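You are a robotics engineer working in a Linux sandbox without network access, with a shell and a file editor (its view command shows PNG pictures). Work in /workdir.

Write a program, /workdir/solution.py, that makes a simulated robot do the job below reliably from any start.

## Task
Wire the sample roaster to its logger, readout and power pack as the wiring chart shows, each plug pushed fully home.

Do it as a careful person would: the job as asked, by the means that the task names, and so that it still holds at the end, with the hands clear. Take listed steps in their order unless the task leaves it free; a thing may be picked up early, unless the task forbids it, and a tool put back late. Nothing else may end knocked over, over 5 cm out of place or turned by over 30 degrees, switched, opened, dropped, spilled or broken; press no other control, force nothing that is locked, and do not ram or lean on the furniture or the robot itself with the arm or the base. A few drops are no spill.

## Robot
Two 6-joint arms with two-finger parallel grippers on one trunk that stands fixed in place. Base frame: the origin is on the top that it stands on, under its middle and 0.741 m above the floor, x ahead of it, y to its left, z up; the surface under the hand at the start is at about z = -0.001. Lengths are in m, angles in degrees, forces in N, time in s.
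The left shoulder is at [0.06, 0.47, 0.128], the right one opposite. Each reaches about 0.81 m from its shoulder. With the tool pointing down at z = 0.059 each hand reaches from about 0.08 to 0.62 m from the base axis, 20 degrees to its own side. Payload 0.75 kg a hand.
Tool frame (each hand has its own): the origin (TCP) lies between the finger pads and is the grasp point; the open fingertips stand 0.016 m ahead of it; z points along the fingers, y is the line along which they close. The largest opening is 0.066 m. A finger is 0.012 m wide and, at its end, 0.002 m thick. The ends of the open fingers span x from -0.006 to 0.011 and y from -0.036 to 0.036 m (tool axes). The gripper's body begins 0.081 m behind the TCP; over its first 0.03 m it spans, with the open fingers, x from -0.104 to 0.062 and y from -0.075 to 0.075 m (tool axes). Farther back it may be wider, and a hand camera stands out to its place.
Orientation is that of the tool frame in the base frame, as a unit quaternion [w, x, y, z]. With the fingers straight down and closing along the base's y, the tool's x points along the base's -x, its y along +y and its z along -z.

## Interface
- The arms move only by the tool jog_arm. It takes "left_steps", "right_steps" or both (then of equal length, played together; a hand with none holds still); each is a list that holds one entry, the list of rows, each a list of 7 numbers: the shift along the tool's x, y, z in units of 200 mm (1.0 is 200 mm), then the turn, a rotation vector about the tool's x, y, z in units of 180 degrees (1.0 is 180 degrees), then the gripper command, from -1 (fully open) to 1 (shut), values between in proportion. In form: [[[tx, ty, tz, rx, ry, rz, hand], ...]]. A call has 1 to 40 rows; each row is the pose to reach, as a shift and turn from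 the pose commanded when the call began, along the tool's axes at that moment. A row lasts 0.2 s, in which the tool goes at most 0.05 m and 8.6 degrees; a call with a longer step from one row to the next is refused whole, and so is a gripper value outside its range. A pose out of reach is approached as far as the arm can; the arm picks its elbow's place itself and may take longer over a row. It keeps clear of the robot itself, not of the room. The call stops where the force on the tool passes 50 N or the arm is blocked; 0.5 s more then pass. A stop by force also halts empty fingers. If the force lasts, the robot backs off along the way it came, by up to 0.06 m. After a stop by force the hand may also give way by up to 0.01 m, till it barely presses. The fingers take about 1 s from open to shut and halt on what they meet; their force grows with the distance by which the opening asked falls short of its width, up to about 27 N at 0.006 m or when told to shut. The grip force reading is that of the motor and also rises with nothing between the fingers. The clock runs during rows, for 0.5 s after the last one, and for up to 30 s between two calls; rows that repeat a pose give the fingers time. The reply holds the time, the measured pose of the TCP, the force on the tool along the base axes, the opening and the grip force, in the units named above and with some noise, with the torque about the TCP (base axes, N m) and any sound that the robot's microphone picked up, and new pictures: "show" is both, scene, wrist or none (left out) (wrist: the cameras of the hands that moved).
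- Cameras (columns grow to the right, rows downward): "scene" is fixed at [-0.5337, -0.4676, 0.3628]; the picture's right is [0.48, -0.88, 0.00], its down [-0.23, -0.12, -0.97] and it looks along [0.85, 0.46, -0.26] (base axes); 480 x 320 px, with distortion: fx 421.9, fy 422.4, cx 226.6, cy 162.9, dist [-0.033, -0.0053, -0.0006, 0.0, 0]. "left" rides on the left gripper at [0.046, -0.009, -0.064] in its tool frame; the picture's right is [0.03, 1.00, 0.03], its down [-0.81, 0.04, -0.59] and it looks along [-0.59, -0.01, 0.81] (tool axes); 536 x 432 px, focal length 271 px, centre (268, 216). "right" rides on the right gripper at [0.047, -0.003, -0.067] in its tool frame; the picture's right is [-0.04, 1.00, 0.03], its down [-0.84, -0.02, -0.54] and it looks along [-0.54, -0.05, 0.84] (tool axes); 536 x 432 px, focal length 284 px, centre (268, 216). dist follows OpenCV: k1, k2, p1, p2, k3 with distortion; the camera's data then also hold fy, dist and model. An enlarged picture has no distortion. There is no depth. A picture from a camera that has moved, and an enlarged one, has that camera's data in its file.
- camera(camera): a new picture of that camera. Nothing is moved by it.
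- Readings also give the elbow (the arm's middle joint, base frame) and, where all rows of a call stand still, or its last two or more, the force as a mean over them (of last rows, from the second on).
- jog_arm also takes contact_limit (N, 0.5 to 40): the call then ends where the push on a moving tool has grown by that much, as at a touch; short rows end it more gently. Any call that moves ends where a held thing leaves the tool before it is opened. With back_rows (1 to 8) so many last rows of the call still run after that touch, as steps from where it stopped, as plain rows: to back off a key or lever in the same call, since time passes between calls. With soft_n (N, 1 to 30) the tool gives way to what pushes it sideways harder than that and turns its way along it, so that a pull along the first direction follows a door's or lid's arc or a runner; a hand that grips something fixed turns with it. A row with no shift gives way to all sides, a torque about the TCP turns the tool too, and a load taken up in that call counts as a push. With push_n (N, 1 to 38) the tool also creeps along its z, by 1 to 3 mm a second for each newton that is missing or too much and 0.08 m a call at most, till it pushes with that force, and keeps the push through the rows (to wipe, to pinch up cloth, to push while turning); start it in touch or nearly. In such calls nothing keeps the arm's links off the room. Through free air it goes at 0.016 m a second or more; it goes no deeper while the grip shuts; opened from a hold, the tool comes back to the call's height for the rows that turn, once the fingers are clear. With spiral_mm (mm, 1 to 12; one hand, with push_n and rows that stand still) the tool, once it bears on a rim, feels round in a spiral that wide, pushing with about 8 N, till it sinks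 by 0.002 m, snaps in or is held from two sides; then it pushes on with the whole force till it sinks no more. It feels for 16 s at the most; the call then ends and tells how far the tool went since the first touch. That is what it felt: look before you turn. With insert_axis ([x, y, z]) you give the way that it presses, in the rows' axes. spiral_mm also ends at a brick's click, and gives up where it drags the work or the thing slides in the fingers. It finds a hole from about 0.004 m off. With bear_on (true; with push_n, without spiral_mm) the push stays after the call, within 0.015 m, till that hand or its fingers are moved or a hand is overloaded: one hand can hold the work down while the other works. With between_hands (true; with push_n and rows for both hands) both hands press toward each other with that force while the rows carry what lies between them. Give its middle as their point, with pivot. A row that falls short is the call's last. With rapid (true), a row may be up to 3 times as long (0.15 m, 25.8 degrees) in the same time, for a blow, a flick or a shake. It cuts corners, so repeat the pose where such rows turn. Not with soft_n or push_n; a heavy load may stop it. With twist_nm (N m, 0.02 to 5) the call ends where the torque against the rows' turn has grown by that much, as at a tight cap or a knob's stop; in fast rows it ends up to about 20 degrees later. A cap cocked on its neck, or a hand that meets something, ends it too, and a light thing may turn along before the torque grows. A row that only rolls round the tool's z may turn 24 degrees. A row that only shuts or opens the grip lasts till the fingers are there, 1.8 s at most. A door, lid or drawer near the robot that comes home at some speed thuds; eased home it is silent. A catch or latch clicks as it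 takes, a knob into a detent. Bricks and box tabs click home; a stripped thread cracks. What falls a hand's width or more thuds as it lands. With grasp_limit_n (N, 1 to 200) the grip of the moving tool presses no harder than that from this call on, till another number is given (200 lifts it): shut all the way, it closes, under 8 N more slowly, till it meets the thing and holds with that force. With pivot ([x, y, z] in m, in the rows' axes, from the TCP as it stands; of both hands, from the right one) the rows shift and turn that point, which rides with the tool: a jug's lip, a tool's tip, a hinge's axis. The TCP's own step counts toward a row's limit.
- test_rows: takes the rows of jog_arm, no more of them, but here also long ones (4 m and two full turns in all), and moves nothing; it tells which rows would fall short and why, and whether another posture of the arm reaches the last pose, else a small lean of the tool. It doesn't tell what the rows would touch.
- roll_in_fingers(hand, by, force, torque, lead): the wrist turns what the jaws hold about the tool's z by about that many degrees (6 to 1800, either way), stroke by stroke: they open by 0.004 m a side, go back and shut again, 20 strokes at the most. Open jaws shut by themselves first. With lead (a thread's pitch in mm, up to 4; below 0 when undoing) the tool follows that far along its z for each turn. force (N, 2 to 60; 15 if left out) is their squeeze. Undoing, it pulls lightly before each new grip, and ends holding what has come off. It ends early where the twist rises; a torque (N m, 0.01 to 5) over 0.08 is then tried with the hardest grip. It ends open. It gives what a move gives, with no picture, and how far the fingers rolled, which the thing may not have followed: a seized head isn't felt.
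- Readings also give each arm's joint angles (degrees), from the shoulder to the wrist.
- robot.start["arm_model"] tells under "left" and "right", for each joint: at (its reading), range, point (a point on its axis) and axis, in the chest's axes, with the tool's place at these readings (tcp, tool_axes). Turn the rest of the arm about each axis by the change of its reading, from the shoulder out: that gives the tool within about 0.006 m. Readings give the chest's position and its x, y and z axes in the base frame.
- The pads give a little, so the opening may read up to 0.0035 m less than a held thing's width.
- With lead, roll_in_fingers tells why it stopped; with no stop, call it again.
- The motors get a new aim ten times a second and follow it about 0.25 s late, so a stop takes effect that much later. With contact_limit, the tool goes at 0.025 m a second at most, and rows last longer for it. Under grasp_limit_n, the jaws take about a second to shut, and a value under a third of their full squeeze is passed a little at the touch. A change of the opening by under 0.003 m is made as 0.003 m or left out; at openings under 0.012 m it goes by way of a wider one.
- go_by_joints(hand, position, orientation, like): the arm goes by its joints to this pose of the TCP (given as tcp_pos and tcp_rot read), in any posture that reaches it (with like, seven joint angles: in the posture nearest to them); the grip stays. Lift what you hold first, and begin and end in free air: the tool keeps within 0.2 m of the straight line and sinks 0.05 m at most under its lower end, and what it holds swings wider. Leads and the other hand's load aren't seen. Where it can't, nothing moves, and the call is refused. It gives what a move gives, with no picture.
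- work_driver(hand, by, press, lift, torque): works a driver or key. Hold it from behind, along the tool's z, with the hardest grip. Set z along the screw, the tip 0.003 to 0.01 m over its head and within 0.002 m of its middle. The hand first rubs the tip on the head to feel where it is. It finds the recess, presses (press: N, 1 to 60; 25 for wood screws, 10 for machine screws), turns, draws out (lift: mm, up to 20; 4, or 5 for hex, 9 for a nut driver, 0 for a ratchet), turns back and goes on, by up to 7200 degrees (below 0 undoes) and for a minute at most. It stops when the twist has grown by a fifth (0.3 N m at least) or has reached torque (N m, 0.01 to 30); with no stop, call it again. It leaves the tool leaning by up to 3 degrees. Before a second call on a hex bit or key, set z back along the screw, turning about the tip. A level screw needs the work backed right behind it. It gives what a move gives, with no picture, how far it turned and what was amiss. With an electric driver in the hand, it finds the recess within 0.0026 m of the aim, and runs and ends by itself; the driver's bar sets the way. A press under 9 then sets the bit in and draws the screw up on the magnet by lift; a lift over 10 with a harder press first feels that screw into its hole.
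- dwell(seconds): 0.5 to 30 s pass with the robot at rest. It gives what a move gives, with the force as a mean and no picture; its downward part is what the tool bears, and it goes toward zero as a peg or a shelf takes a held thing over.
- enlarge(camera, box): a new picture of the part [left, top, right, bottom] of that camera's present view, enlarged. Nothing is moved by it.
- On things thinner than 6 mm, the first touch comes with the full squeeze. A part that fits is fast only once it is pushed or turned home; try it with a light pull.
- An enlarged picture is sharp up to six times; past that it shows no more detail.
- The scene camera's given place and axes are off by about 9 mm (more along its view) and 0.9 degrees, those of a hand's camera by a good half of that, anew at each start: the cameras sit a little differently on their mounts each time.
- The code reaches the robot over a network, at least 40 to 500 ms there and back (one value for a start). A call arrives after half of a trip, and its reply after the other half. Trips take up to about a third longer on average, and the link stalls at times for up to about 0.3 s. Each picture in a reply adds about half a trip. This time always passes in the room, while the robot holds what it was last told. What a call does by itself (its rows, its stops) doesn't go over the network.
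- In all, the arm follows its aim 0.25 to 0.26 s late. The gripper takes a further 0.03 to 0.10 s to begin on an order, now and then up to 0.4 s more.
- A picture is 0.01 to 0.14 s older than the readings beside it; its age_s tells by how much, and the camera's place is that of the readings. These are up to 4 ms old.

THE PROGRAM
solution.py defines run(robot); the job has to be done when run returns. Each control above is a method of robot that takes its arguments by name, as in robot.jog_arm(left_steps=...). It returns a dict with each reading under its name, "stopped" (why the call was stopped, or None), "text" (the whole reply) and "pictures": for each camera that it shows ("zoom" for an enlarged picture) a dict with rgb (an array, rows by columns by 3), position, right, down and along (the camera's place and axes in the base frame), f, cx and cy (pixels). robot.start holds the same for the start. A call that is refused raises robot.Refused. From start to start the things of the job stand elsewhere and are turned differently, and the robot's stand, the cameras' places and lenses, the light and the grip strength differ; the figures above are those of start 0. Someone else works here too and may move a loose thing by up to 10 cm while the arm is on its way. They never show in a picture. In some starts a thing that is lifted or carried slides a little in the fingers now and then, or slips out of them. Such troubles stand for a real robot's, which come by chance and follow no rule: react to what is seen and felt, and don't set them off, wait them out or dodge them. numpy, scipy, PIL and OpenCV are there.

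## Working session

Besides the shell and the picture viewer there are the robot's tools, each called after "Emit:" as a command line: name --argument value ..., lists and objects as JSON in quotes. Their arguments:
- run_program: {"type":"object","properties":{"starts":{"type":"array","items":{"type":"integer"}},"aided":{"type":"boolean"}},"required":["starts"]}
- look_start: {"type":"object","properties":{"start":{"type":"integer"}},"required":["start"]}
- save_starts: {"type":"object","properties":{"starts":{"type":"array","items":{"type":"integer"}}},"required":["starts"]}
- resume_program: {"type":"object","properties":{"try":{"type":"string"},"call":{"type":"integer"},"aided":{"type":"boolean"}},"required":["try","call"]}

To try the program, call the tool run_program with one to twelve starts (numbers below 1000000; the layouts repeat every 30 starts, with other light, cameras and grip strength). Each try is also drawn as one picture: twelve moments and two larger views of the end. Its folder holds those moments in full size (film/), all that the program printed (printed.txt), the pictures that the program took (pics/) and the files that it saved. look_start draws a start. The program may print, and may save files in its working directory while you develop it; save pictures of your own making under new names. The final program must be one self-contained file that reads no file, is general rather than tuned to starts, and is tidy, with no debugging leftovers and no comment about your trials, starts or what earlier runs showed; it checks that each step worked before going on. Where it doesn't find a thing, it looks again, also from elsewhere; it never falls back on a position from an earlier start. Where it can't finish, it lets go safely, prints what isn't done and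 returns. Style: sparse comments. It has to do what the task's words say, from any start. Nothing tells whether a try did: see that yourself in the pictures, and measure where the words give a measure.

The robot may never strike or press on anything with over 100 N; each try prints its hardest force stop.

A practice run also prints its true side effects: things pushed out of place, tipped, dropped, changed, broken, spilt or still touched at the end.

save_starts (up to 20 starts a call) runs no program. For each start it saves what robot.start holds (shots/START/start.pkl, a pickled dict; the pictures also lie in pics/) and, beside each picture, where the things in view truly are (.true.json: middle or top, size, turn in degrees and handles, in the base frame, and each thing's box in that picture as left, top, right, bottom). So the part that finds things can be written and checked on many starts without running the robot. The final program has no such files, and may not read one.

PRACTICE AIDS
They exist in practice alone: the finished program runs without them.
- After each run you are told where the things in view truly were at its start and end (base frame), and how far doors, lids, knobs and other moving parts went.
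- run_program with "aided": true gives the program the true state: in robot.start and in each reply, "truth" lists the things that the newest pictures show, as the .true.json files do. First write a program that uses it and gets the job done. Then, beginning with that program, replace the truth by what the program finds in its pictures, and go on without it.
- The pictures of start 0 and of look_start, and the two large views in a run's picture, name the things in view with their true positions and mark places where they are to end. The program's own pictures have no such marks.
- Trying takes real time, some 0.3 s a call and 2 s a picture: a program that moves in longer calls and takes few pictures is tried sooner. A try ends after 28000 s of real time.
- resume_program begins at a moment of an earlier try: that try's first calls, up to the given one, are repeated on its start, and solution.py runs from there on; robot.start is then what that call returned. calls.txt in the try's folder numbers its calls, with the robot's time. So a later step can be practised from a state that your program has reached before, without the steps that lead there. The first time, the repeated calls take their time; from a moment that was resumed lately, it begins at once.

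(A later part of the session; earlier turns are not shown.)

```bash
cd /workdir && wc -l dev/*.py && cat build.sh
```

```text
    25 dev/base0.py
    47 dev/devlib.py
    31 dev/main_c.py
    33 dev/main_f.py
    30 dev/main_m.py
    41 dev/main_survey.py
     2 dev/main_x.py
    71 dev/main_x1.py
    16 dev/p0_dev.py
   360 dev/p1_core.py
   150 dev/p2_calib.py
   171 dev/p3_panel.py
   204 dev/p4_plugs.py
   169 dev/p5_survey.py
   178 dev/p6_bench.py
   785 dev/p7_job.py
    17 dev/xload.py
    40 dev/zdev.py
  2370 total
#!/bin/bash
cd /workdir; cat dev/p[0-9]*.py $@ > solution.py; python3 -m py_compile solution.py
```

```bash
cd /workdir && cat dev/p0_dev.py dev/p1_core.py dev/zdev.py
```

```text
import pickle, time, traceback, numpy as np
np.set_printoptions(precision=4, suppress=True, linewidth=200)
_KEPT = [0]
LOGFILE = 'log.txt'
def log(*a):
    if LOGFILE is None: print(*a); return
    with open(LOGFILE, 'a') as f: print('[%3d]' % _KEPT[0], *a, file=f)
def pack(v):
    return dict(arm=v.arm.name, width=v.width, png=cv2.imencode('.png', v.rgb)[1], f=v.f, centre=v.centre, q=v.q, truth=getattr(v, 'truth', None))
def unpack(d, arms):
    v = View.__new__(View); v.arm = [a for a in arms if a.name == d['arm']][0]
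    v.width, v.f, v.centre, v.q = d['width'], d['f'], d['centre'], d['q']; v.rgb = cv2.imdecode(d['png'], 1); v.truth = d.get('truth'); v.update(); return v
def keep(tag, views=(), **data):
    if LOGFILE is None: return
    _KEPT[0] += 1
    with open('data.pkl', 'ab') as f: pickle.dump((tag, [pack(v) for v in views], data), f)
"""Wires the sample roaster to its logger, readout and power pack as the wiring chart shows."""
import contextlib
import itertools

import cv2
import numpy as np
from scipy import ndimage
from scipy.optimize import linear_sum_assignment
from scipy.spatial.transform import Rotation

UP = np.array([0.0, 0.0, 1.0])
WIDE = 0.066
JOINTS = [0, 1, 3, 4, 5, 6]
# How far each joint trails its command because of friction.
DEAD_BAND = np.radians([0.23, 0.66, 0.3, 0.1, 0.1, 0.12])
# Each joint's stiffness in N m a radian.
STIFFNESS = np.array([66.0, 265.0, 227.0, 70.0, 45.0, 12.0])
# Two convex pieces of a shut finger, in the tool's frame.
FINGER = [np.array([[-2, 0, 16.5], [8, 0, 16.5], [8, 1.5, 16.5], [-29, 4.5, -43], [-28, 6, -55], [23, 4.5, -43],
                    [20, 23, -28], [20, 27, -43], [-28, 27, -55]]) / 1000,
          np.array([[20, 4, -30], [28, 4.5, -40], [28, 5, -48], [20, 23, -30], [28, 26, -40], [28, 27, -48],
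                    [0, 5, -55], [0, 27, -55]]) / 1000]
FINGERTIP = np.array([0.003, 0.0, 0.0165])
MAST_FOOT = 0.06


class Trouble(Exception):
    """A step did not work out."""


# ---------------------------------------------------------------- geometry

def unit(v):
    v = np.asarray(v, float)
    return v / np.maximum(np.linalg.norm(v, axis=-1, keepdims=True), 1e-12)


def norm(v):
    return np.linalg.norm(v, axis=-1)


def turn(vector):
    return cv2.Rodrigues(np.array(vector, float))[0]


def turn_vector(matrix):
    return Rotation.from_matrix(matrix).as_rotvec()


def pose(axes=np.eye(3), place=(0, 0, 0)):
    result = np.eye(4)
    result[:3, :3], result[:3, 3] = axes, place
    return result


def inverse(frame):
    return pose(frame[:3, :3].T, -frame[:3, :3].T @ frame[:3, 3])


def apply(frame, points):
    return np.asarray(points, float) @ frame[:3, :3].T + frame[:3, 3]


def shifted(frame, by):
    return pose(frame[:3, :3], frame[:3, 3] + by)


def heading(direction):
    return np.degrees(np.arctan2(direction[1], direction[0]))


def level_pose(place, yaw):
    return pose(turn(UP * np.radians(yaw)), place)


def tool_pose(place, yaw, lean, spin=0.0):
    """The camera faces along yaw; the fingers lean that way from straight down."""
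    axes = turn(UP * np.radians(yaw)) @ turn([0, np.radians(180 - lean), 0])
    return pose(axes @ turn(UP * np.radians(spin)), place)


def meet(origins, rays):
    """The point nearest to all the rays."""
    across = np.eye(3) - rays[:, :, None] * rays[:, None, :]
    return np.linalg.solve(across.sum(0) + 1e-9 * np.eye(3), np.einsum('nij,nj->i', across, origins))


def sample(image, pixels):
    """Bilinear values at an array (rows, columns, 2) of pixel places."""
    grid = np.clip(pixels - 0.5, -1e4, 1e4).astype(np.float32)
    return cv2.remap(image, grid, None, cv2.INTER_LINEAR, borderMode=cv2.BORDER_CONSTANT)


def disc(radius):
    size = 2 * int(round(radius)) + 1
    return cv2.getStructuringElement(cv2.MORPH_ELLIPSE, (size, size))


# ---------------------------------------------------------------- arms and cameras

def camera_pose(picture):
    axes = np.array([picture['right'], picture['down'], picture['along']]).T
    return pose(Rotation.from_matrix(axes).as_matrix(), picture['position'])


class Arm:
    """One arm. Joint values are as the motors read them; poses are the true ones."""

    def __init__(self, robot, name):
        self.robot, self.name = robot, name
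        self.side = 1 if name == 'left' else -1
        start = robot.start
        model = start['arm_model'][name]
        chest = np.array(start['chest position'])
        self.axes = unit(np.array(model['axis'])[JOINTS])
        self.points = np.array(model['point'])[JOINTS] + chest
        self.limits = np.radians(model['range'])[JOINTS]
        tool_axes = Rotation.from_matrix(np.array(model['tool_axes']).T).as_matrix()
        self.rest = pose(tool_axes, model['tcp'] + chest)
        self.q = np.radians(model['at'])[JOINTS]
        self.given_mount = inverse(self.rest) @ camera_pose(start['pictures'][name])
        self.rest, self.axes, self.points = self.chain(-self.q)
        self.offset = np.zeros(6)
        self.mount = self.given_mount.copy()
        self.lead = np.zeros(6)
        self.opening = self.width = WIDE
        self.size = start['pictures'][name]['rgb'].shape[1::-1]
        self.focal = start['pictures'][name]['f']

    def chain(self, q):
        """The tool's pose, and each joint's axis and a point on it."""
        axes, points, rotation, shift = [], [], np.eye(3), np.zeros(3)
        for axis, point, angle in zip(self.axes, self.points, q):
            axes.append(rotation @ axis)
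            points.append(rotation @ point + shift)
            rotation = rotation @ turn(axis * angle)
            shift = points[-1] - rotation @ point
        return pose(rotation, shift) @ self.rest, np.array(axes), np.array(points)

    def tool(self, q=None):
        return self.chain((self.q if q is None else q) + self.offset)[0]

    def jacobian(self, q, place=None):
        tool, axes, points = self.chain(q)
        return np.c_[np.cross(axes, (tool[:3, 3] if place is None else place) - points), axes].T

    def polish(self, q, target):
        for _ in range(2):
            tool = self.chain(q)[0]
            error = np.r_[target[:3, 3] - tool[:3, 3], turn_vector(target[:3, :3] @ tool[:3, :3].T)]
            jacobian = self.jacobian(q)
            q = q + np.linalg.solve(jacobian.T @ jacobian + 1e-6 * np.eye(6), jacobian.T @ error)
        return q

    def solve(self, target, reserve=0):
        """Joint values for a tool pose, elbow up and so many degrees short of awkward postures, or None."""
        def angle(a, b, axis):
            return np.arctan2(np.cross(a, b) @ axis, a @ b - (a @ axis) * (b @ axis))

        shoulder, elbow, wrist = self.points[[1, 2, 4]]
        reach = apply(target @ inverse(self.rest), wrist) - shoulder
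        upper, lower = elbow - shoulder, wrist - elbow
        bend = (reach @ reach - upper @ upper - lower @ lower) / (2 * norm(upper) * norm(lower))
        if not 7 + 2 * reserve < np.degrees(np.arccos(np.clip(bend, -1, 1))) < 152 - reserve:
            return None
        q = np.zeros(6)
        q[0] = angle(np.cross(self.axes[1], UP), reach, self.axes[0])
        q[2] = np.arccos(bend) - angle(upper, lower, self.axes[2])
        q[1] = angle(upper + turn(self.axes[2] * q[2]) @ lower, turn(-self.axes[0] * q[0]) @ reach, self.axes[1])
        rest = self.rest[:3, :3]
        twist = rest @ self.chain(q)[0][:3, :3].T @ target[:3, :3] @ rest.T
        roll, pitch, spin = self.axes[3:]
        q[4] = np.arccos(np.clip(spin @ twist @ spin, -1, 1))
        if q[4] < np.radians(9 + reserve):
            return None
        q[3] = angle(turn(pitch * q[4]) @ spin, twist @ spin, roll)
        q[5] = angle(pitch, turn(-pitch * q[4]) @ turn(-roll * q[3]) @ twist @ pitch, spin)
        q = self.polish(q, target) - self.offset
        margin = np.radians(1 + reserve) + np.abs(self.offset)
        return q if np.all((q > self.limits[:, 0] + margin) & (q < self.limits[:, 1] - margin)) else None

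    def posture(self, target):
        q = self.solve(target)
        if q is None:
            raise Trouble(f'the {self.name} arm cannot reach a pose')
        return q

    def route(self, start, goal, count):
        """Joint values that take the TCP along a line that bows round the arm's base; the wrist turns evenly."""
        first, last = (self.tool(q)[:3, 3] - self.points[0] for q in (start, goal))
        result = []
        for part in np.arange(1, count + 1) / count:
            q, place = start + part * (goal - start), first + part * (last - first)
            radius = min(np.interp(part, [0, 1], [norm(first[:2]), norm(last[:2])]), 0.3)
            place[:2] *= max(radius / norm(place[:2]), 1)
            for _ in range(4):
                jacobian = self.jacobian(q + self.offset)[:3, :3]
                error = self.points[0] + place - self.tool(q)[:3, 3]
                q[:3] += np.linalg.solve(jacobian.T @ jacobian + 0.004 * np.eye(3), jacobian.T @ error)
                q[2] = max(q[2], min(start[2], goal[2]) - 0.05)
            result.append(q)
        return result

    def plan(self, targets, step):
        path = [self.q]
        for target in targets:
            goal = self.posture(target)
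            way = norm(target[:3, 3] - self.tool(path[-1])[:3, 3])
            count = int(np.ceil(max(way / step, np.abs(goal - path[-1]).max() / np.radians(9), 1)))
            while True:
                leg = self.route(path[-1], goal, count)
                tools = [self.tool(q) for q in [path[-1]] + leg]
                swing = max(norm(turn_vector(a[:3, :3].T @ b[:3, :3])) for a, b in zip(tools, tools[1:]))
                if swing < np.radians(6.5):
                    break
                count = int(count * swing / np.radians(6.3)) + 1
            path += leg
        return path[1:]

    def commands(self, path):
        """The path with each joint led by its dead band in the way that it goes."""
        lead, mark, result = self.lead.copy(), self.q.copy(), []
        for q in path:
            going = np.abs(q - mark) > np.radians(0.04)
            way = np.sign(q - mark)
            lead = np.where(going, way * np.maximum(DEAD_BAND, lead * way), lead)
            mark = np.where(going, q, mark)
            result.append(q + lead)
        return result

    def note(self, reply):
        w, x, y, z = reply[self.name + '_tcp_rot']
        read = pose(Rotation.from_quat([x, y, z, w]).as_matrix(), reply[self.name + '_tcp_pos'])
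        self.q = self.polish(np.radians(reply[self.name + '_joint angles'])[JOINTS], read)
        self.width = reply[self.name + '_grip_width']

    def send(self, commands, **options):
        """Plays joint commands as rows; self.lead keeps what the last one is ahead of the arm."""
        aim, grip, aims = self.q + self.lead, float(np.clip(1 - 2 * self.opening / WIDE, -1, 1)), []
        for before, after in zip([aim] + commands, commands):
            step = inverse(self.chain(before)[0]) @ self.chain(after)[0]
            parts = 1 + int(max(norm(step[:3, 3]) / 0.046, norm(turn_vector(step[:3, :3])) / np.radians(7)))
            aims += list(np.linspace(before, after, parts + 1)[1:])
        for first in range(0, len(aims), 25):
            base, rows = inverse(self.chain(aim)[0]), []
            for aim in aims[first:first + 25]:
                step = base @ self.chain(aim)[0]
                rows.append(np.r_[step[:3, 3] / 0.2, turn_vector(step[:3, :3]) / np.pi, grip].tolist())
            try:
                reply = self.robot.jog_arm(**{self.name + '_steps': [rows]}, **options)
            except self.robot.Refused as refusal:
                raise Trouble(f'a move of the {self.name} arm was refused') from refusal
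            self.note(reply)
            if reply['stopped'] or 'out of reach' in reply['text']:
                self.lead = np.zeros(6)
                return reply
        self.lead = aim - self.q
        return reply

    def go(self, *targets, step=0.035, **options):
        before, path = self.q, self.plan(targets, step)
        commands = self.commands(path)
        stopped = self.send(commands + commands[-1:], **options)['stopped']
        if stopped or norm(self.tool()[:3, 3] - targets[-1][:3, 3]) > 0.025:
            raise Trouble(f'the {self.name} arm did not get where it was sent')
        # A joint that has moved trails by its dead band; the rest of the lead is sag.
        trust = 0.7 * np.clip(np.abs(self.q - before) / np.radians(2), 0, 1)
        self.lead += trust * (np.sign(commands[-1] - path[-1]) * DEAD_BAND - self.lead)
        self.lead = np.clip(self.lead, -DEAD_BAND - 0.008, DEAD_BAND + 0.008)

    def run_up(self, target, way, trust=0.0):
        """Comes to target along way, each joint from one side, so that the joints trail alike every time.

        trust: the part of the miss that the next run makes up for.
        """
        goal = self.posture(target)
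        back = self.posture(shifted(target, -way)) - goal
        lead = -np.sign(back) * DEAD_BAND
        extra = np.sign(back) * np.maximum(3.5 * DEAD_BAND - np.abs(back), 0)
        shares = ((1, 1), (1, 1), (0.75, 0.4), (0.5, 0), (0.25, 0), (0, 0), (0, 0))
        commands = [goal + lead + a * back + b * extra for a, b in shares]
        if self.send([(self.q + self.lead + commands[0]) / 2] + commands)['stopped']:
            raise Trouble(f'the {self.name} hand has met something')
        self.lead += trust * (lead - self.lead)

    def press(self, way, force, point, by):
        """Leans on the soft joints so that a point of the tool pushes level with this force, then eases off.

        A hard push also rocks from side to side, which frees a plug that binds. Returns what the robot reports.
        """
        jacobian = self.jacobian(self.q + self.offset, apply(self.tool(), point))
        advance = np.linalg.solve(jacobian, np.r_[way, 0, 0, 0])
        give = jacobian[:3] / STIFFNESS
        strain = force * way @ give + by * advance + DEAD_BAND * np.clip(advance / 0.5, -1, 1)
        commands = [self.q + part * strain for part in np.linspace(0, 1, 3 + int(force / 12))[1:]]
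        if force > 22:
            commands += [self.q + strain + 4 * (turn(way * angle) @ UP) @ give for angle in np.arange(9) * np.pi / 4]
        eased = strain * min(0.03 / norm(jacobian[:3] @ strain), 1)
        reply = self.send(commands + [self.q + strain] * 2 + [self.q + eased])
        log('      f', np.round(reply[self.name + '_force']), np.linalg.solve(jacobian.T, STIFFNESS * self.lead)[:3].round(), np.linalg.solve(jacobian.T, STIFFNESS * strain)[:3].round())
        return reply['text'] + self.send([self.q + self.lead / 2, self.q])['text']

    def set_fingers(self, opening, rows=3):
        self.opening = opening
        self.send([self.q + self.lead] * rows)

    def look(self, around=None, span=0.0):
        """A picture from this hand; enlarged to so many metres round a place if that is given."""
        if around is not None:
            seen = apply(inverse(self.tool() @ self.mount), around)
            size = np.array(self.size, float)
            part = max(span * self.focal / max(seen[2], 0.01) / size[1], 1 / 6)
            if part < 0.9:
                half = size * part / 2
                middle = np.clip(size / 2 + self.focal * seen[:2] / seen[2], half, size - half)
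                box = [int(round(v)) for v in (*(middle - half), *(middle + half))]
                return View(self, self.robot.enlarge(camera=self.name, box=box)['pictures']['zoom'])
        return View(self, self.robot.camera(camera=self.name)['pictures'][self.name])


class View:
    """A picture from a hand's camera, with the arm's posture at the time."""

    def __init__(self, arm, picture):
        self.arm, self.width = arm, arm.width
        self.rgb = np.ascontiguousarray(picture['rgb'], dtype=np.uint8)
        self.f, self.centre = picture['f'], np.array([picture['cx'], picture['cy']], float)
        if np.any(picture.get('dist', 0)):
            lens = np.array([[self.f, 0, picture['cx']], [0, picture.get('fy', self.f), picture['cy']], [0, 0, 1]])
            plain = lens.copy()
            plain[1, 1] = self.f
            self.rgb = cv2.undistort(self.rgb, lens, np.array(picture['dist'], float), None, plain)
        self.q = arm.polish(arm.q, camera_pose(picture) @ inverse(arm.given_mount))
        self.update()

    def update(self):
        self.tool = self.arm.tool(self.q)
        self.pose = self.tool @ self.arm.mount
        self.place = self.pose[:3, 3]

    def project(self, points):
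        seen = (np.asarray(points) - self.place) @ self.pose[:3, :3]
        return self.centre + self.f * seen[..., :2] / np.maximum(seen[..., 2:], 1e-4)

    def rays(self, pixels):
        flat = (np.asarray(pixels, float) - self.centre) / self.f
        return unit(np.concatenate([flat, np.ones_like(flat[..., :1])], -1)) @ self.pose[:3, :3].T

    def onto(self, pixels, point, normal):
        rays = self.rays(pixels)
        return self.place + rays * ((point - self.place) @ normal / (rays @ normal))[..., None]

    def clear(self, margin=0.002):
        """Mask of the pixels that the hand's own fingers leave free."""
        mask = np.ones(self.rgb.shape[:2], np.uint8)
        for side, part in itertools.product((1, -1), FINGER):
            corners = (part + [0, self.width / 2, 0]) * [1, side, 1]
            pixels = np.clip(self.project(apply(self.tool, corners)), -2e4, 2e4)
            cv2.fillConvexPoly(mask, cv2.convexHull(pixels.astype(np.int32)), 0)
        return (cv2.distanceTransform(mask, cv2.DIST_L2, 3) > margin * self.f / 0.09).astype(np.uint8)


class Spy:
    def __init__(s, r): s.r = r; s.start = r.start; s.Refused = r.Refused; s.truth = None
    def __getattr__(s, n):
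        def call(**k):
            o = getattr(s.r, n)(**k)
            if o.get('pictures'): s.truth = o.get('truth')
            if n == 'jog_arm':
                x = [x for x in o['text'].split('\n') if not x.startswith(('left_', 'right_', 'chest', 't:', 'left joints', 'right joints', 'stops so far', 'heard: snap'))]
                if x: log('   ~', o['t'], [y.replace('approached as far as the arm can','').replace('the commanded pose is now the measured','')[:130] for y in x])
            return o
        return call
_look = Arm.look
def _spy_look(s, *a, **k):
    v = _look(s, *a, **k); v.truth = getattr(s.robot, 'truth', None); return v
Arm.look = _spy_look
_run = run
def run(robot):
    keep('start', start=robot.start); _run(Spy(robot))
_survey = survey
def survey(arms):
    import glob, os
    st = arms[0].robot.start
    key = '/workdir/tmp/cache/%.4f_%.4f_%.2f.pkl' % (st['left_tcp_pos'][0], st['right_tcp_pos'][1], st['pictures']['left']['f'])
    if not os.path.exists(key):
        out = _survey(arms)
        D = {}
        with open('data.pkl', 'rb') as f:
            while f.peek(1):
                t, v, d = pickle.load(f); D[t] = v, d
        try: pickle.dump(D, open(key, 'wb'))
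        except OSError as e: log(e)
        return out
    D = pickle.load(open(key, 'rb'))
    for a, (o, m) in zip(arms, D['cal'][1]['cal']): a.offset, a.mount = o, m
    keep('cal', **D['cal'][1])
    V = {k: [unpack(x, arms) for x in D[k][0]] for k in ('far', 'above', 'near', 'reading')}
    for a in arms: a.go(parked(a))
    return interpret(arms, D['cal'][1]['points'], V['near'], V['reading'] + V['far']), V['above']
```

```bash
cd /workdir && cat dev/p2_calib.py dev/p3_panel.py
```

```text
# ---------------------------------------------------------------- self-calibration

def features(view):
    sift = cv2.SIFT_create(1200, contrastThreshold=0.025, enable_precise_upscale=True)
    keys, codes = sift.detectAndCompute(cv2.cvtColor(view.rgb, cv2.COLOR_RGB2GRAY), view.clear(0.004))
    if codes is None:
        return np.zeros((0, 2)), np.zeros((0, 128), np.float32)
    flat = (np.array([key.pt for key in keys]) + 0.5 - view.centre) / view.f
    return flat, np.sqrt(codes / np.maximum(codes.sum(1, keepdims=True), 1))


def feature_tracks(views):
    """Lists of (view number, place in its picture), one for each point seen three times or more."""
    found, links = [features(view) for view in views], []
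    for i, j in itertools.combinations(range(len(views)), 2):
        if min(len(found[i][0]), len(found[j][0])) < 15:
            continue
        apart = np.sqrt(np.maximum(2 - 2 * found[i][1] @ found[j][1].T, 0))
        best, two = apart.argmin(1), np.partition(apart, 1, axis=1)
        a = np.flatnonzero((two[:, 0] < 0.72 * two[:, 1]) & (apart.argmin(0)[best] == np.arange(len(best))))
        b = best[a]
        ray_a, ray_b = (views[k].rays(views[k].centre + views[k].f * found[k][0][n]) for k, n in ((i, a), (j, b)))
        base = views[j].place - views[i].place
        plausible = np.abs(np.cross(ray_a, ray_b) @ base) < 0.15 * norm(base) + 0.01
        a, b = a[plausible], b[plausible]
        if len(a) < 12:
            continue
        agree = cv2.findEssentialMat(found[i][0][a], found[j][0][b], np.eye(3), cv2.RANSAC, 0.999, 0.0025)[1]
        if agree is not None and agree.sum() >= 12:
            links += [(apart[m, n], (i, m), (j, n)) for m, n, good in zip(a, b, agree.ravel()) if good]
    groups = {}
    for _, a, b in sorted(links):
        first, second = groups.setdefault(a, dict([a])), groups.setdefault(b, dict([b]))
        if not first.keys() & second.keys():
            first.update(second)
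            groups.update((member, first) for member in second.items())
    tracks = {id(group): group for group in groups.values() if len(group) >= 3}
    return [[(i, found[i][0][n]) for i, n in group.items()] for group in tracks.values()]


def calibrate(arms, views):
    """Bundle adjustment of the joints' offsets and the cameras' mounts. Returns the points that fit well."""
    tracks = feature_tracks(views)
    if len(tracks) < 40:
        raise Trouble('too little is in view to calibrate the hands')
    of_view = np.array([i for track in tracks for i, _ in track])
    of_point = np.array([k for k, track in enumerate(tracks) for _ in track])
    flat = np.array([place for track in tracks for _, place in track])
    count, size = len(tracks), 24 + 6 * len(views)

    def per_point(values):
        total = np.zeros((count,) + values.shape[1:])
        np.add.at(total, of_point, values)
        return total

    poses = np.array([view.pose for view in views])[of_view]
    rays = unit(np.einsum('nij,nj->ni', poses[:, :3, :3], np.c_[flat, np.ones(len(flat))]))
    across = np.eye(3) - 0.995 * rays[:, :, None] * rays[:, None, :]
    pulls = across @ (poses[:, :3, 3] + 0.35 * rays)[:, :, None]
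    points = np.linalg.solve(per_point(across), per_point(pulls))[:, :, 0]
    spread = np.r_[np.tile([0.02] * 3 + [0.05] * 3 + [0.005] * 3 + [0.007] * 3, 2),
                   np.tile([0.00012] * 3 + [0.0003] * 3, len(views))]
    values = np.zeros(size)
    for k, arm in enumerate(arms):
        values[12 * k:12 * k + 12] = np.r_[arm.offset, (arm.mount - arm.given_mount)[:3, 3],
                                           turn_vector(arm.mount[:3, :3] @ arm.given_mount[:3, :3].T)]
    for step in range(26):
        motion, poses = np.zeros((len(views), 6, size)), []
        for i, view in enumerate(views):
            first, own = 12 * arms.index(view.arm), slice(24 + 6 * i, 30 + 6 * i)
            motion[i, :, first:first + 6] = view.arm.jacobian(view.q + view.arm.offset, view.place)
            motion[i, :, first + 6:first + 12] = np.kron(np.eye(2), view.tool[:3, :3])
            motion[i, :, own] = np.eye(6)
            poses.append(pose(turn(values[own][3:]) @ view.pose[:3, :3], view.place + values[own][:3]))
        poses, motion = np.array(poses)[of_view], motion.reshape(-1, size)
        arrow = points[of_point] - poses[:, :3, 3]
        seen = np.einsum('nji,nj->ni', poses[:, :3, :3], arrow)
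        depth = np.maximum(seen[:, 2:], 0.03)
        miss = (seen[:, :2] / depth - flat) * 300
        weight = 1 / (0.4 * np.sqrt(1 + (norm(miss) / max(0.5, 25 * 0.72 ** step)) ** 2))
        lens = np.concatenate([np.tile(np.eye(2), (len(flat), 1, 1)), -(seen[:, :2] / depth)[:, :, None]], 2)
        by_point = lens @ poses[:, :3, :3].transpose(0, 2, 1) * (300 * weight / depth[:, 0])[:, None, None]
        by_view = np.concatenate([-by_point, np.cross(by_point, arrow[:, None])], 2)
        pull = (miss * weight[:, None])[:, :, None]
        view_normal, view_pull = np.zeros((len(views), 6, len(views), 6)), np.zeros((len(views), 6))
        for i in range(len(views)):
            rows = by_view[of_view == i].reshape(-1, 6)
            view_normal[i, :, i], view_pull[i] = rows.T @ rows, rows.T @ pull[of_view == i].ravel()
        coupling = np.zeros((count, len(views), 6, 3))
        coupling[of_point, of_view] = by_view.transpose(0, 2, 1) @ by_point
        coupling = coupling.reshape(count, -1, 3)
        looseness = np.linalg.inv(per_point(by_point.transpose(0, 2, 1) @ by_point) + np.eye(3) * 1e4 * 0.7 ** step)
        point_pull = per_point(by_point.transpose(0, 2, 1) @ pull)
        carried = coupling @ looseness
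        normal = view_normal.reshape(len(motion), -1) - np.tensordot(carried, coupling, ((0, 2), (0, 2)))
        # A view that was taken off its read pose lets go of it.
        stray = np.r_[np.zeros(24), np.repeat(((values / spread)[24:].reshape(-1, 6) ** 2).sum(1), 6)]
        prior = 1 / spread ** 2 / (1 + stray / 20 * (step > 15))
        change = -np.linalg.solve(motion.T @ normal @ motion + np.diag(prior),
                                  motion.T @ (view_pull.ravel() - (carried @ point_pull).sum(0)[:, 0]) + prior * values)
        values += change
        points -= (looseness @ (point_pull + ((motion @ change) @ coupling)[:, :, None]))[:, :, 0]
        for arm, own in zip(arms, values[:24].reshape(2, 12)):
            arm.offset = own[:6].copy()
            arm.mount = pose(turn(own[9:]) @ arm.given_mount[:3, :3], arm.given_mount[:3, 3] + own[6:9])
        for view in views:
            view.update()
    if np.median(norm(miss)) > 0.8:
        raise Trouble('the pictures do not agree with each other')
    sure = (per_point((norm(miss) < 0.8) * 1.0) >= 3) & (np.trace(looseness, axis1=1, axis2=2) < 0.004 ** 2)
    log('calibrate', len(views), count, np.median(norm(miss)), (norm(miss) < 0.8).mean(), sure.sum(), 'stray', np.sqrt(stray[24::6]).round(1))
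    for own in values[:24].reshape(2, 12): log('  ', np.degrees(own[:6]).round(2), (own[6:9] * 1000).round(1), np.degrees(own[9:]).round(2))
    return points[sure]


def best_plane(points, tolerance, upright=False):
    """A frame in the plane that holds most points (x away from the robot, y to the left), and those points."""
    if len(points) < 15:
        raise Trouble('the chart or the instruments are not in view')
    keep = [1, 1, 0] if upright else [1, 1, 1]
    a, b, c = points[np.random.default_rng(0).integers(len(points), size=(3, 400))]
    normals = unit(np.cross(b - a, UP if upright else c - a))
    near = (np.abs(normals @ points.T - (normals * a).sum(1)[:, None]) < tolerance) & (np.abs(normals[:, :1]) > 0.5)
    inside = near[near.sum(1).argmax()]
    if inside.sum() < 12:
        raise Trouble('the chart or the instruments are not in view')
    for _ in range(3):
        middle = points[inside].mean(0)
        offsets = (points[inside] - middle) * keep
        normal = np.linalg.eigh(offsets.T @ offsets + np.diag(1e3 * (1 - np.array(keep))))[1][:, 0]
        inside = np.abs((points - middle) @ normal) < tolerance
    normal = normal * np.sign(normal[0])
    left = unit(np.cross(UP, normal))
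    return pose(np.c_[normal, left, np.cross(normal, left)], middle * keep), points[inside]


def chart_and_fronts(points):
    chart = best_plane(points[points[:, 2] > 0.09], 0.003)
    ahead = apply(inverse(chart[0]), points)[:, 0] < -0.03
    return chart, best_plane(points[ahead & (points[:, 2] < 0.06)], 0.0025, upright=True)


def watch_pose(arm, target, yaw, dip, distance, drop=0.0):
    """A tool pose whose camera sees target from that way, drop degrees below the picture's middle."""
    along = arm.mount[:3, 2]
    tool = tool_pose((0, 0, 0), yaw, 90 - dip + drop - np.degrees(np.arctan2(-along[0], along[2])))
    ray = turn(UP * np.radians(yaw)) @ [np.cos(np.radians(dip)), 0, -np.sin(np.radians(dip))]
    return shifted(tool, target - distance * ray - apply(tool, arm.mount[:3, 3]))


# ---------------------------------------------------------------- sockets and chart

COLOURS = ('red', 'yellow', 'green', 'blue', 'white')
# Width and height of the dark mouth of each kind of socket.
MOUTHS = {'jack': (0.0048, 0.0048), 'barrel': (0.0068, 0.0068), 'usb': (0.0135, 0.006)}


def plane_grid(frame, left, right, top, bottom, step):
    y, z = np.meshgrid(np.arange(left, right, -step), np.arange(top, bottom, -step))
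    return apply(frame, np.dstack([np.zeros_like(y), y, z]))


def mosaic(views, grid):
    """The plane of a grid as the nearest and squarest views show it, and where any of them does."""
    normal = unit(np.cross(grid[0, 1] - grid[0, 0], grid[1, 0] - grid[0, 0]))
    total, weights = np.zeros(grid.shape), np.zeros(grid.shape[:2])
    for view in views:
        pixels, arrow = view.project(grid), grid - view.place
        free = cv2.erode(view.clear(0.003), disc(2), borderValue=0)
        weight = sample(free, pixels) * (np.abs(arrow @ normal) / norm(arrow) ** 2) ** 8
        total += sample(view.rgb, pixels) * weight[..., None]
        weights += weight
    return (total / np.maximum(weights, 1e-30)[..., None]).astype(np.float32), weights > 0


def colour_classes(rgb):
    """Index into COLOURS for white-balanced colours."""
    hue, saturation, _ = cv2.split(cv2.cvtColor(np.float32(rgb), cv2.COLOR_RGB2HSV))
    return np.where(saturation < 0.3, 4, np.digitize(hue, [22, 75, 180, 290]) % 4)


def word_image(ink, low, high):
    """The letters between low and high pixels tall, cut out and brought to one size."""
    marks = (ink > np.mean(np.percentile(ink, [30, 97]))).astype(np.uint8)
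    boxes = [(x, y, x + w, y + h) for x, y, w, h, area in cv2.connectedComponentsWithStats(marks)[2][1:]
             if low < h < high and area > 0.2 * w * h and w > 0.12 * h and 0 < x and x + w < ink.shape[1]]
    if not boxes:
        return None
    boxes = np.array(boxes)
    top, bottom = np.median(boxes[:, [1, 3]], axis=0).astype(int)
    word = cv2.resize(ink[top:bottom, boxes[:, 0].min():boxes[:, 2].max()], (72, 24), interpolation=cv2.INTER_AREA)
    word = cv2.GaussianBlur(word, (0, 0), 1.2).ravel()
    return unit(word - word.mean())


def mouth_template(kind, step):
    y, z = np.meshgrid(*(np.arange(-n, n + 1) * step for n in (round(0.009 / step), round(0.0062 / step))))
    wide, high = np.array(MOUTHS[kind]) / 2
    outside = np.maximum(np.abs(y) - wide, np.abs(z) - high) if kind == 'usb' else np.hypot(y, z) - wide
    return np.tanh(outside / 0.0005).astype(np.float32)


class Socket:
    """frame: the middle of the mouth, with x going in."""

    STEP = 0.0002
    LABEL_HEIGHT = 0.0173

    def __init__(self, frame, kind):
        self.frame, self.kind = frame, kind
        self.label = self.word = self.colour = self.plug = self.waits_for = None
        self.filled = self.snapped = self.home = False
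        self.gap = self.winding = 0.0
        self.setbacks = self.tows = self.lays = 0

    @property
    def place(self):
        return self.frame[:3, 3]

    def window(self, height, rows, columns):
        z, y = (np.mgrid[:rows, :columns] - np.reshape([rows - 1, columns - 1], (2, 1, 1)) / 2) * -self.STEP
        return apply(self.frame, np.dstack([np.zeros_like(y), y, z + height]))

    def locate(self, view, template, height, least):
        """The socket's place in its plane, judged by a pattern so high above it; None if that is hidden."""
        reach = 25
        pixels = view.project(self.window(height, *np.add(template.shape, 2 * reach)))
        match = cv2.matchTemplate(sample(view.rgb, pixels).mean(2, dtype=np.float32), template, cv2.TM_CCOEFF_NORMED)
        free = cv2.matchTemplate(np.float32(sample(view.clear(0.0005), pixels)), np.ones_like(template), cv2.TM_CCORR)
        self.match = match.max()
        if match.max() < least or free.flat[match.argmax()] < 0.72 * template.size:
            return None
        z, y = reach - np.array(ndimage.center_of_mass(np.maximum(match - match.max() + 0.05, 0)))
        return apply(self.frame, [0, y * self.STEP, z * self.STEP])

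    def sight(self, view):
        return self.locate(view, mouth_template(self.kind, self.STEP), 0, 0.8)

    def sight_by_label(self, view):
        return self.locate(view, self.label[4:-4, 20:-20], self.LABEL_HEIGHT, 0.6)


def find_sockets(views, fronts):
    step = 0.0005
    grid = plane_grid(fronts, 0.6, -0.6, 0.065, 0.0, step)
    grey = mosaic(views, grid)[0].mean(2)
    hits = []
    for kind in MOUTHS:
        template = mouth_template(kind, step)
        match = cv2.matchTemplate(grey, template, cv2.TM_CCOEFF_NORMED)
        for row, column in np.argwhere((match > 0.75) & (match == ndimage.maximum_filter(match, 21))):
            hits.append((match[row, column], kind, grid[row + len(template) // 2, column + template.shape[1] // 2]))
    sockets = []
    for _, kind, place in sorted(hits, key=lambda hit: -hit[0]):
        if any(norm(place - other.place) < 0.025 for other in sockets):
            continue
        socket = Socket(pose(fronts[:3, :3], place), kind)
        sights = [(view.place, socket.sight(view)) for view in views if norm(view.place - place) < 0.3]
        sights = np.array([sight for sight in sights if sight[1] is not None])
        if len(sights) >= 2:
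            socket.frame[:3, 3] = meet(sights[:, 0], unit(sights[:, 1] - sights[:, 0]))
            label, seen = mosaic(views, socket.window(Socket.LABEL_HEIGHT, 83, 220))
            label = socket.label = label.mean(2)
            ground = np.median(np.r_[label[:, :6], label[:, -6:]])
            socket.word = word_image(label if label.mean() > ground else -label, 33, 81)
            if seen.mean() > 0.97 and socket.word is not None:
                sockets.append(socket)
    level = np.median([socket.place[2] for socket in sockets] or [0])
    return sorted((socket for socket in sockets if abs(socket.place[2] - level) < 0.005),
                  key=lambda socket: -socket.place @ fronts[:3, 1])


def read_chart(views, chart):
    """One (colour, left word, right word) for each line of the chart."""
    step = 0.0005
    grid = plane_grid(chart, 0.28, -0.28, 0.22, -0.18, step)
    sheet = np.zeros(grid.shape, np.float32)
    best = np.zeros(grid.shape[:2])
    for view in views:
        part, seen = mosaic([view], grid)
        paper = cv2.resize(cv2.morphologyEx(cv2.blur(part, (5, 5))[::4, ::4], cv2.MORPH_CLOSE, disc(9)), part.shape[1::-1])
        arrow = grid - view.place
        merit = cv2.erode(seen.astype(np.uint8), disc(5)) * np.abs(arrow @ chart[:3, 0]) / norm(arrow) ** 2
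        sheet[merit > best] = (part / np.maximum(paper, 1))[merit > best]
        best = np.maximum(best, merit)
    # A line is drawn as two blocks of the lead's colour with a bar between them.
    marked = ((sheet.min(2) < 0.82) & (best > 0)).astype(np.uint8)
    bars = cv2.morphologyEx(marked, cv2.MORPH_OPEN, np.ones((7, 61), np.uint8))
    bars |= cv2.morphologyEx(marked, cv2.MORPH_OPEN, np.ones((21, 21), np.uint8))
    _, labels, boxes, _ = cv2.connectedComponentsWithStats(bars)
    lines = []
    for number, (x, y, w, h, _) in enumerate(boxes):
        if 0.09 < w * step < 0.2 and 0.01 < h * step < 0.025 and x > 0.9 * w:
            colour = COLOURS[colour_classes(np.median(sheet[labels == number], axis=0)[None, None])[0, 0]]
            ink = 1 - sheet[max(y - h // 2, 0):y + h + h // 2].mean(2)
            words = [word_image(ink[:, a:b], 0.9 * h, 1.9 * h)
                     for a, b in ((x - int(0.85 * w), x - 8), (x + w + 8, x + int(1.85 * w)))]
            if all(word is not None for word in words):
                lines.append((colour, *words))
    read_chart.sheet = sheet, bars
    return lines


def assign(lines, sockets):
    """Gives each socket its lead's colour by matching the chart's words with the sockets' labels."""
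    if sorted(line[0] for line in lines) != sorted(COLOURS):
        raise Trouble('the wiring chart could not be read')
    if len(sockets) < 2 * len(lines):
        raise Trouble('not all of the sockets were found')
    likeness = np.array([[word @ socket.word for socket in sockets] for line in lines for word in line[1:]])
    words, chosen = linear_sum_assignment(-likeness)
    log('assign', likeness[words, chosen].round(2), chosen)
    ends = [sockets[k] for k in chosen]
    if likeness[words, chosen].min() < 0.6 or any(a.kind != b.kind for a, b in zip(ends[::2], ends[1::2])):
        raise Trouble('the chart and the labels do not match')
    for k, socket in enumerate(ends):
        socket.colour = lines[k // 2][0]
    assign.likeness = likeness
    return [socket for socket in sockets if socket in ends]
```

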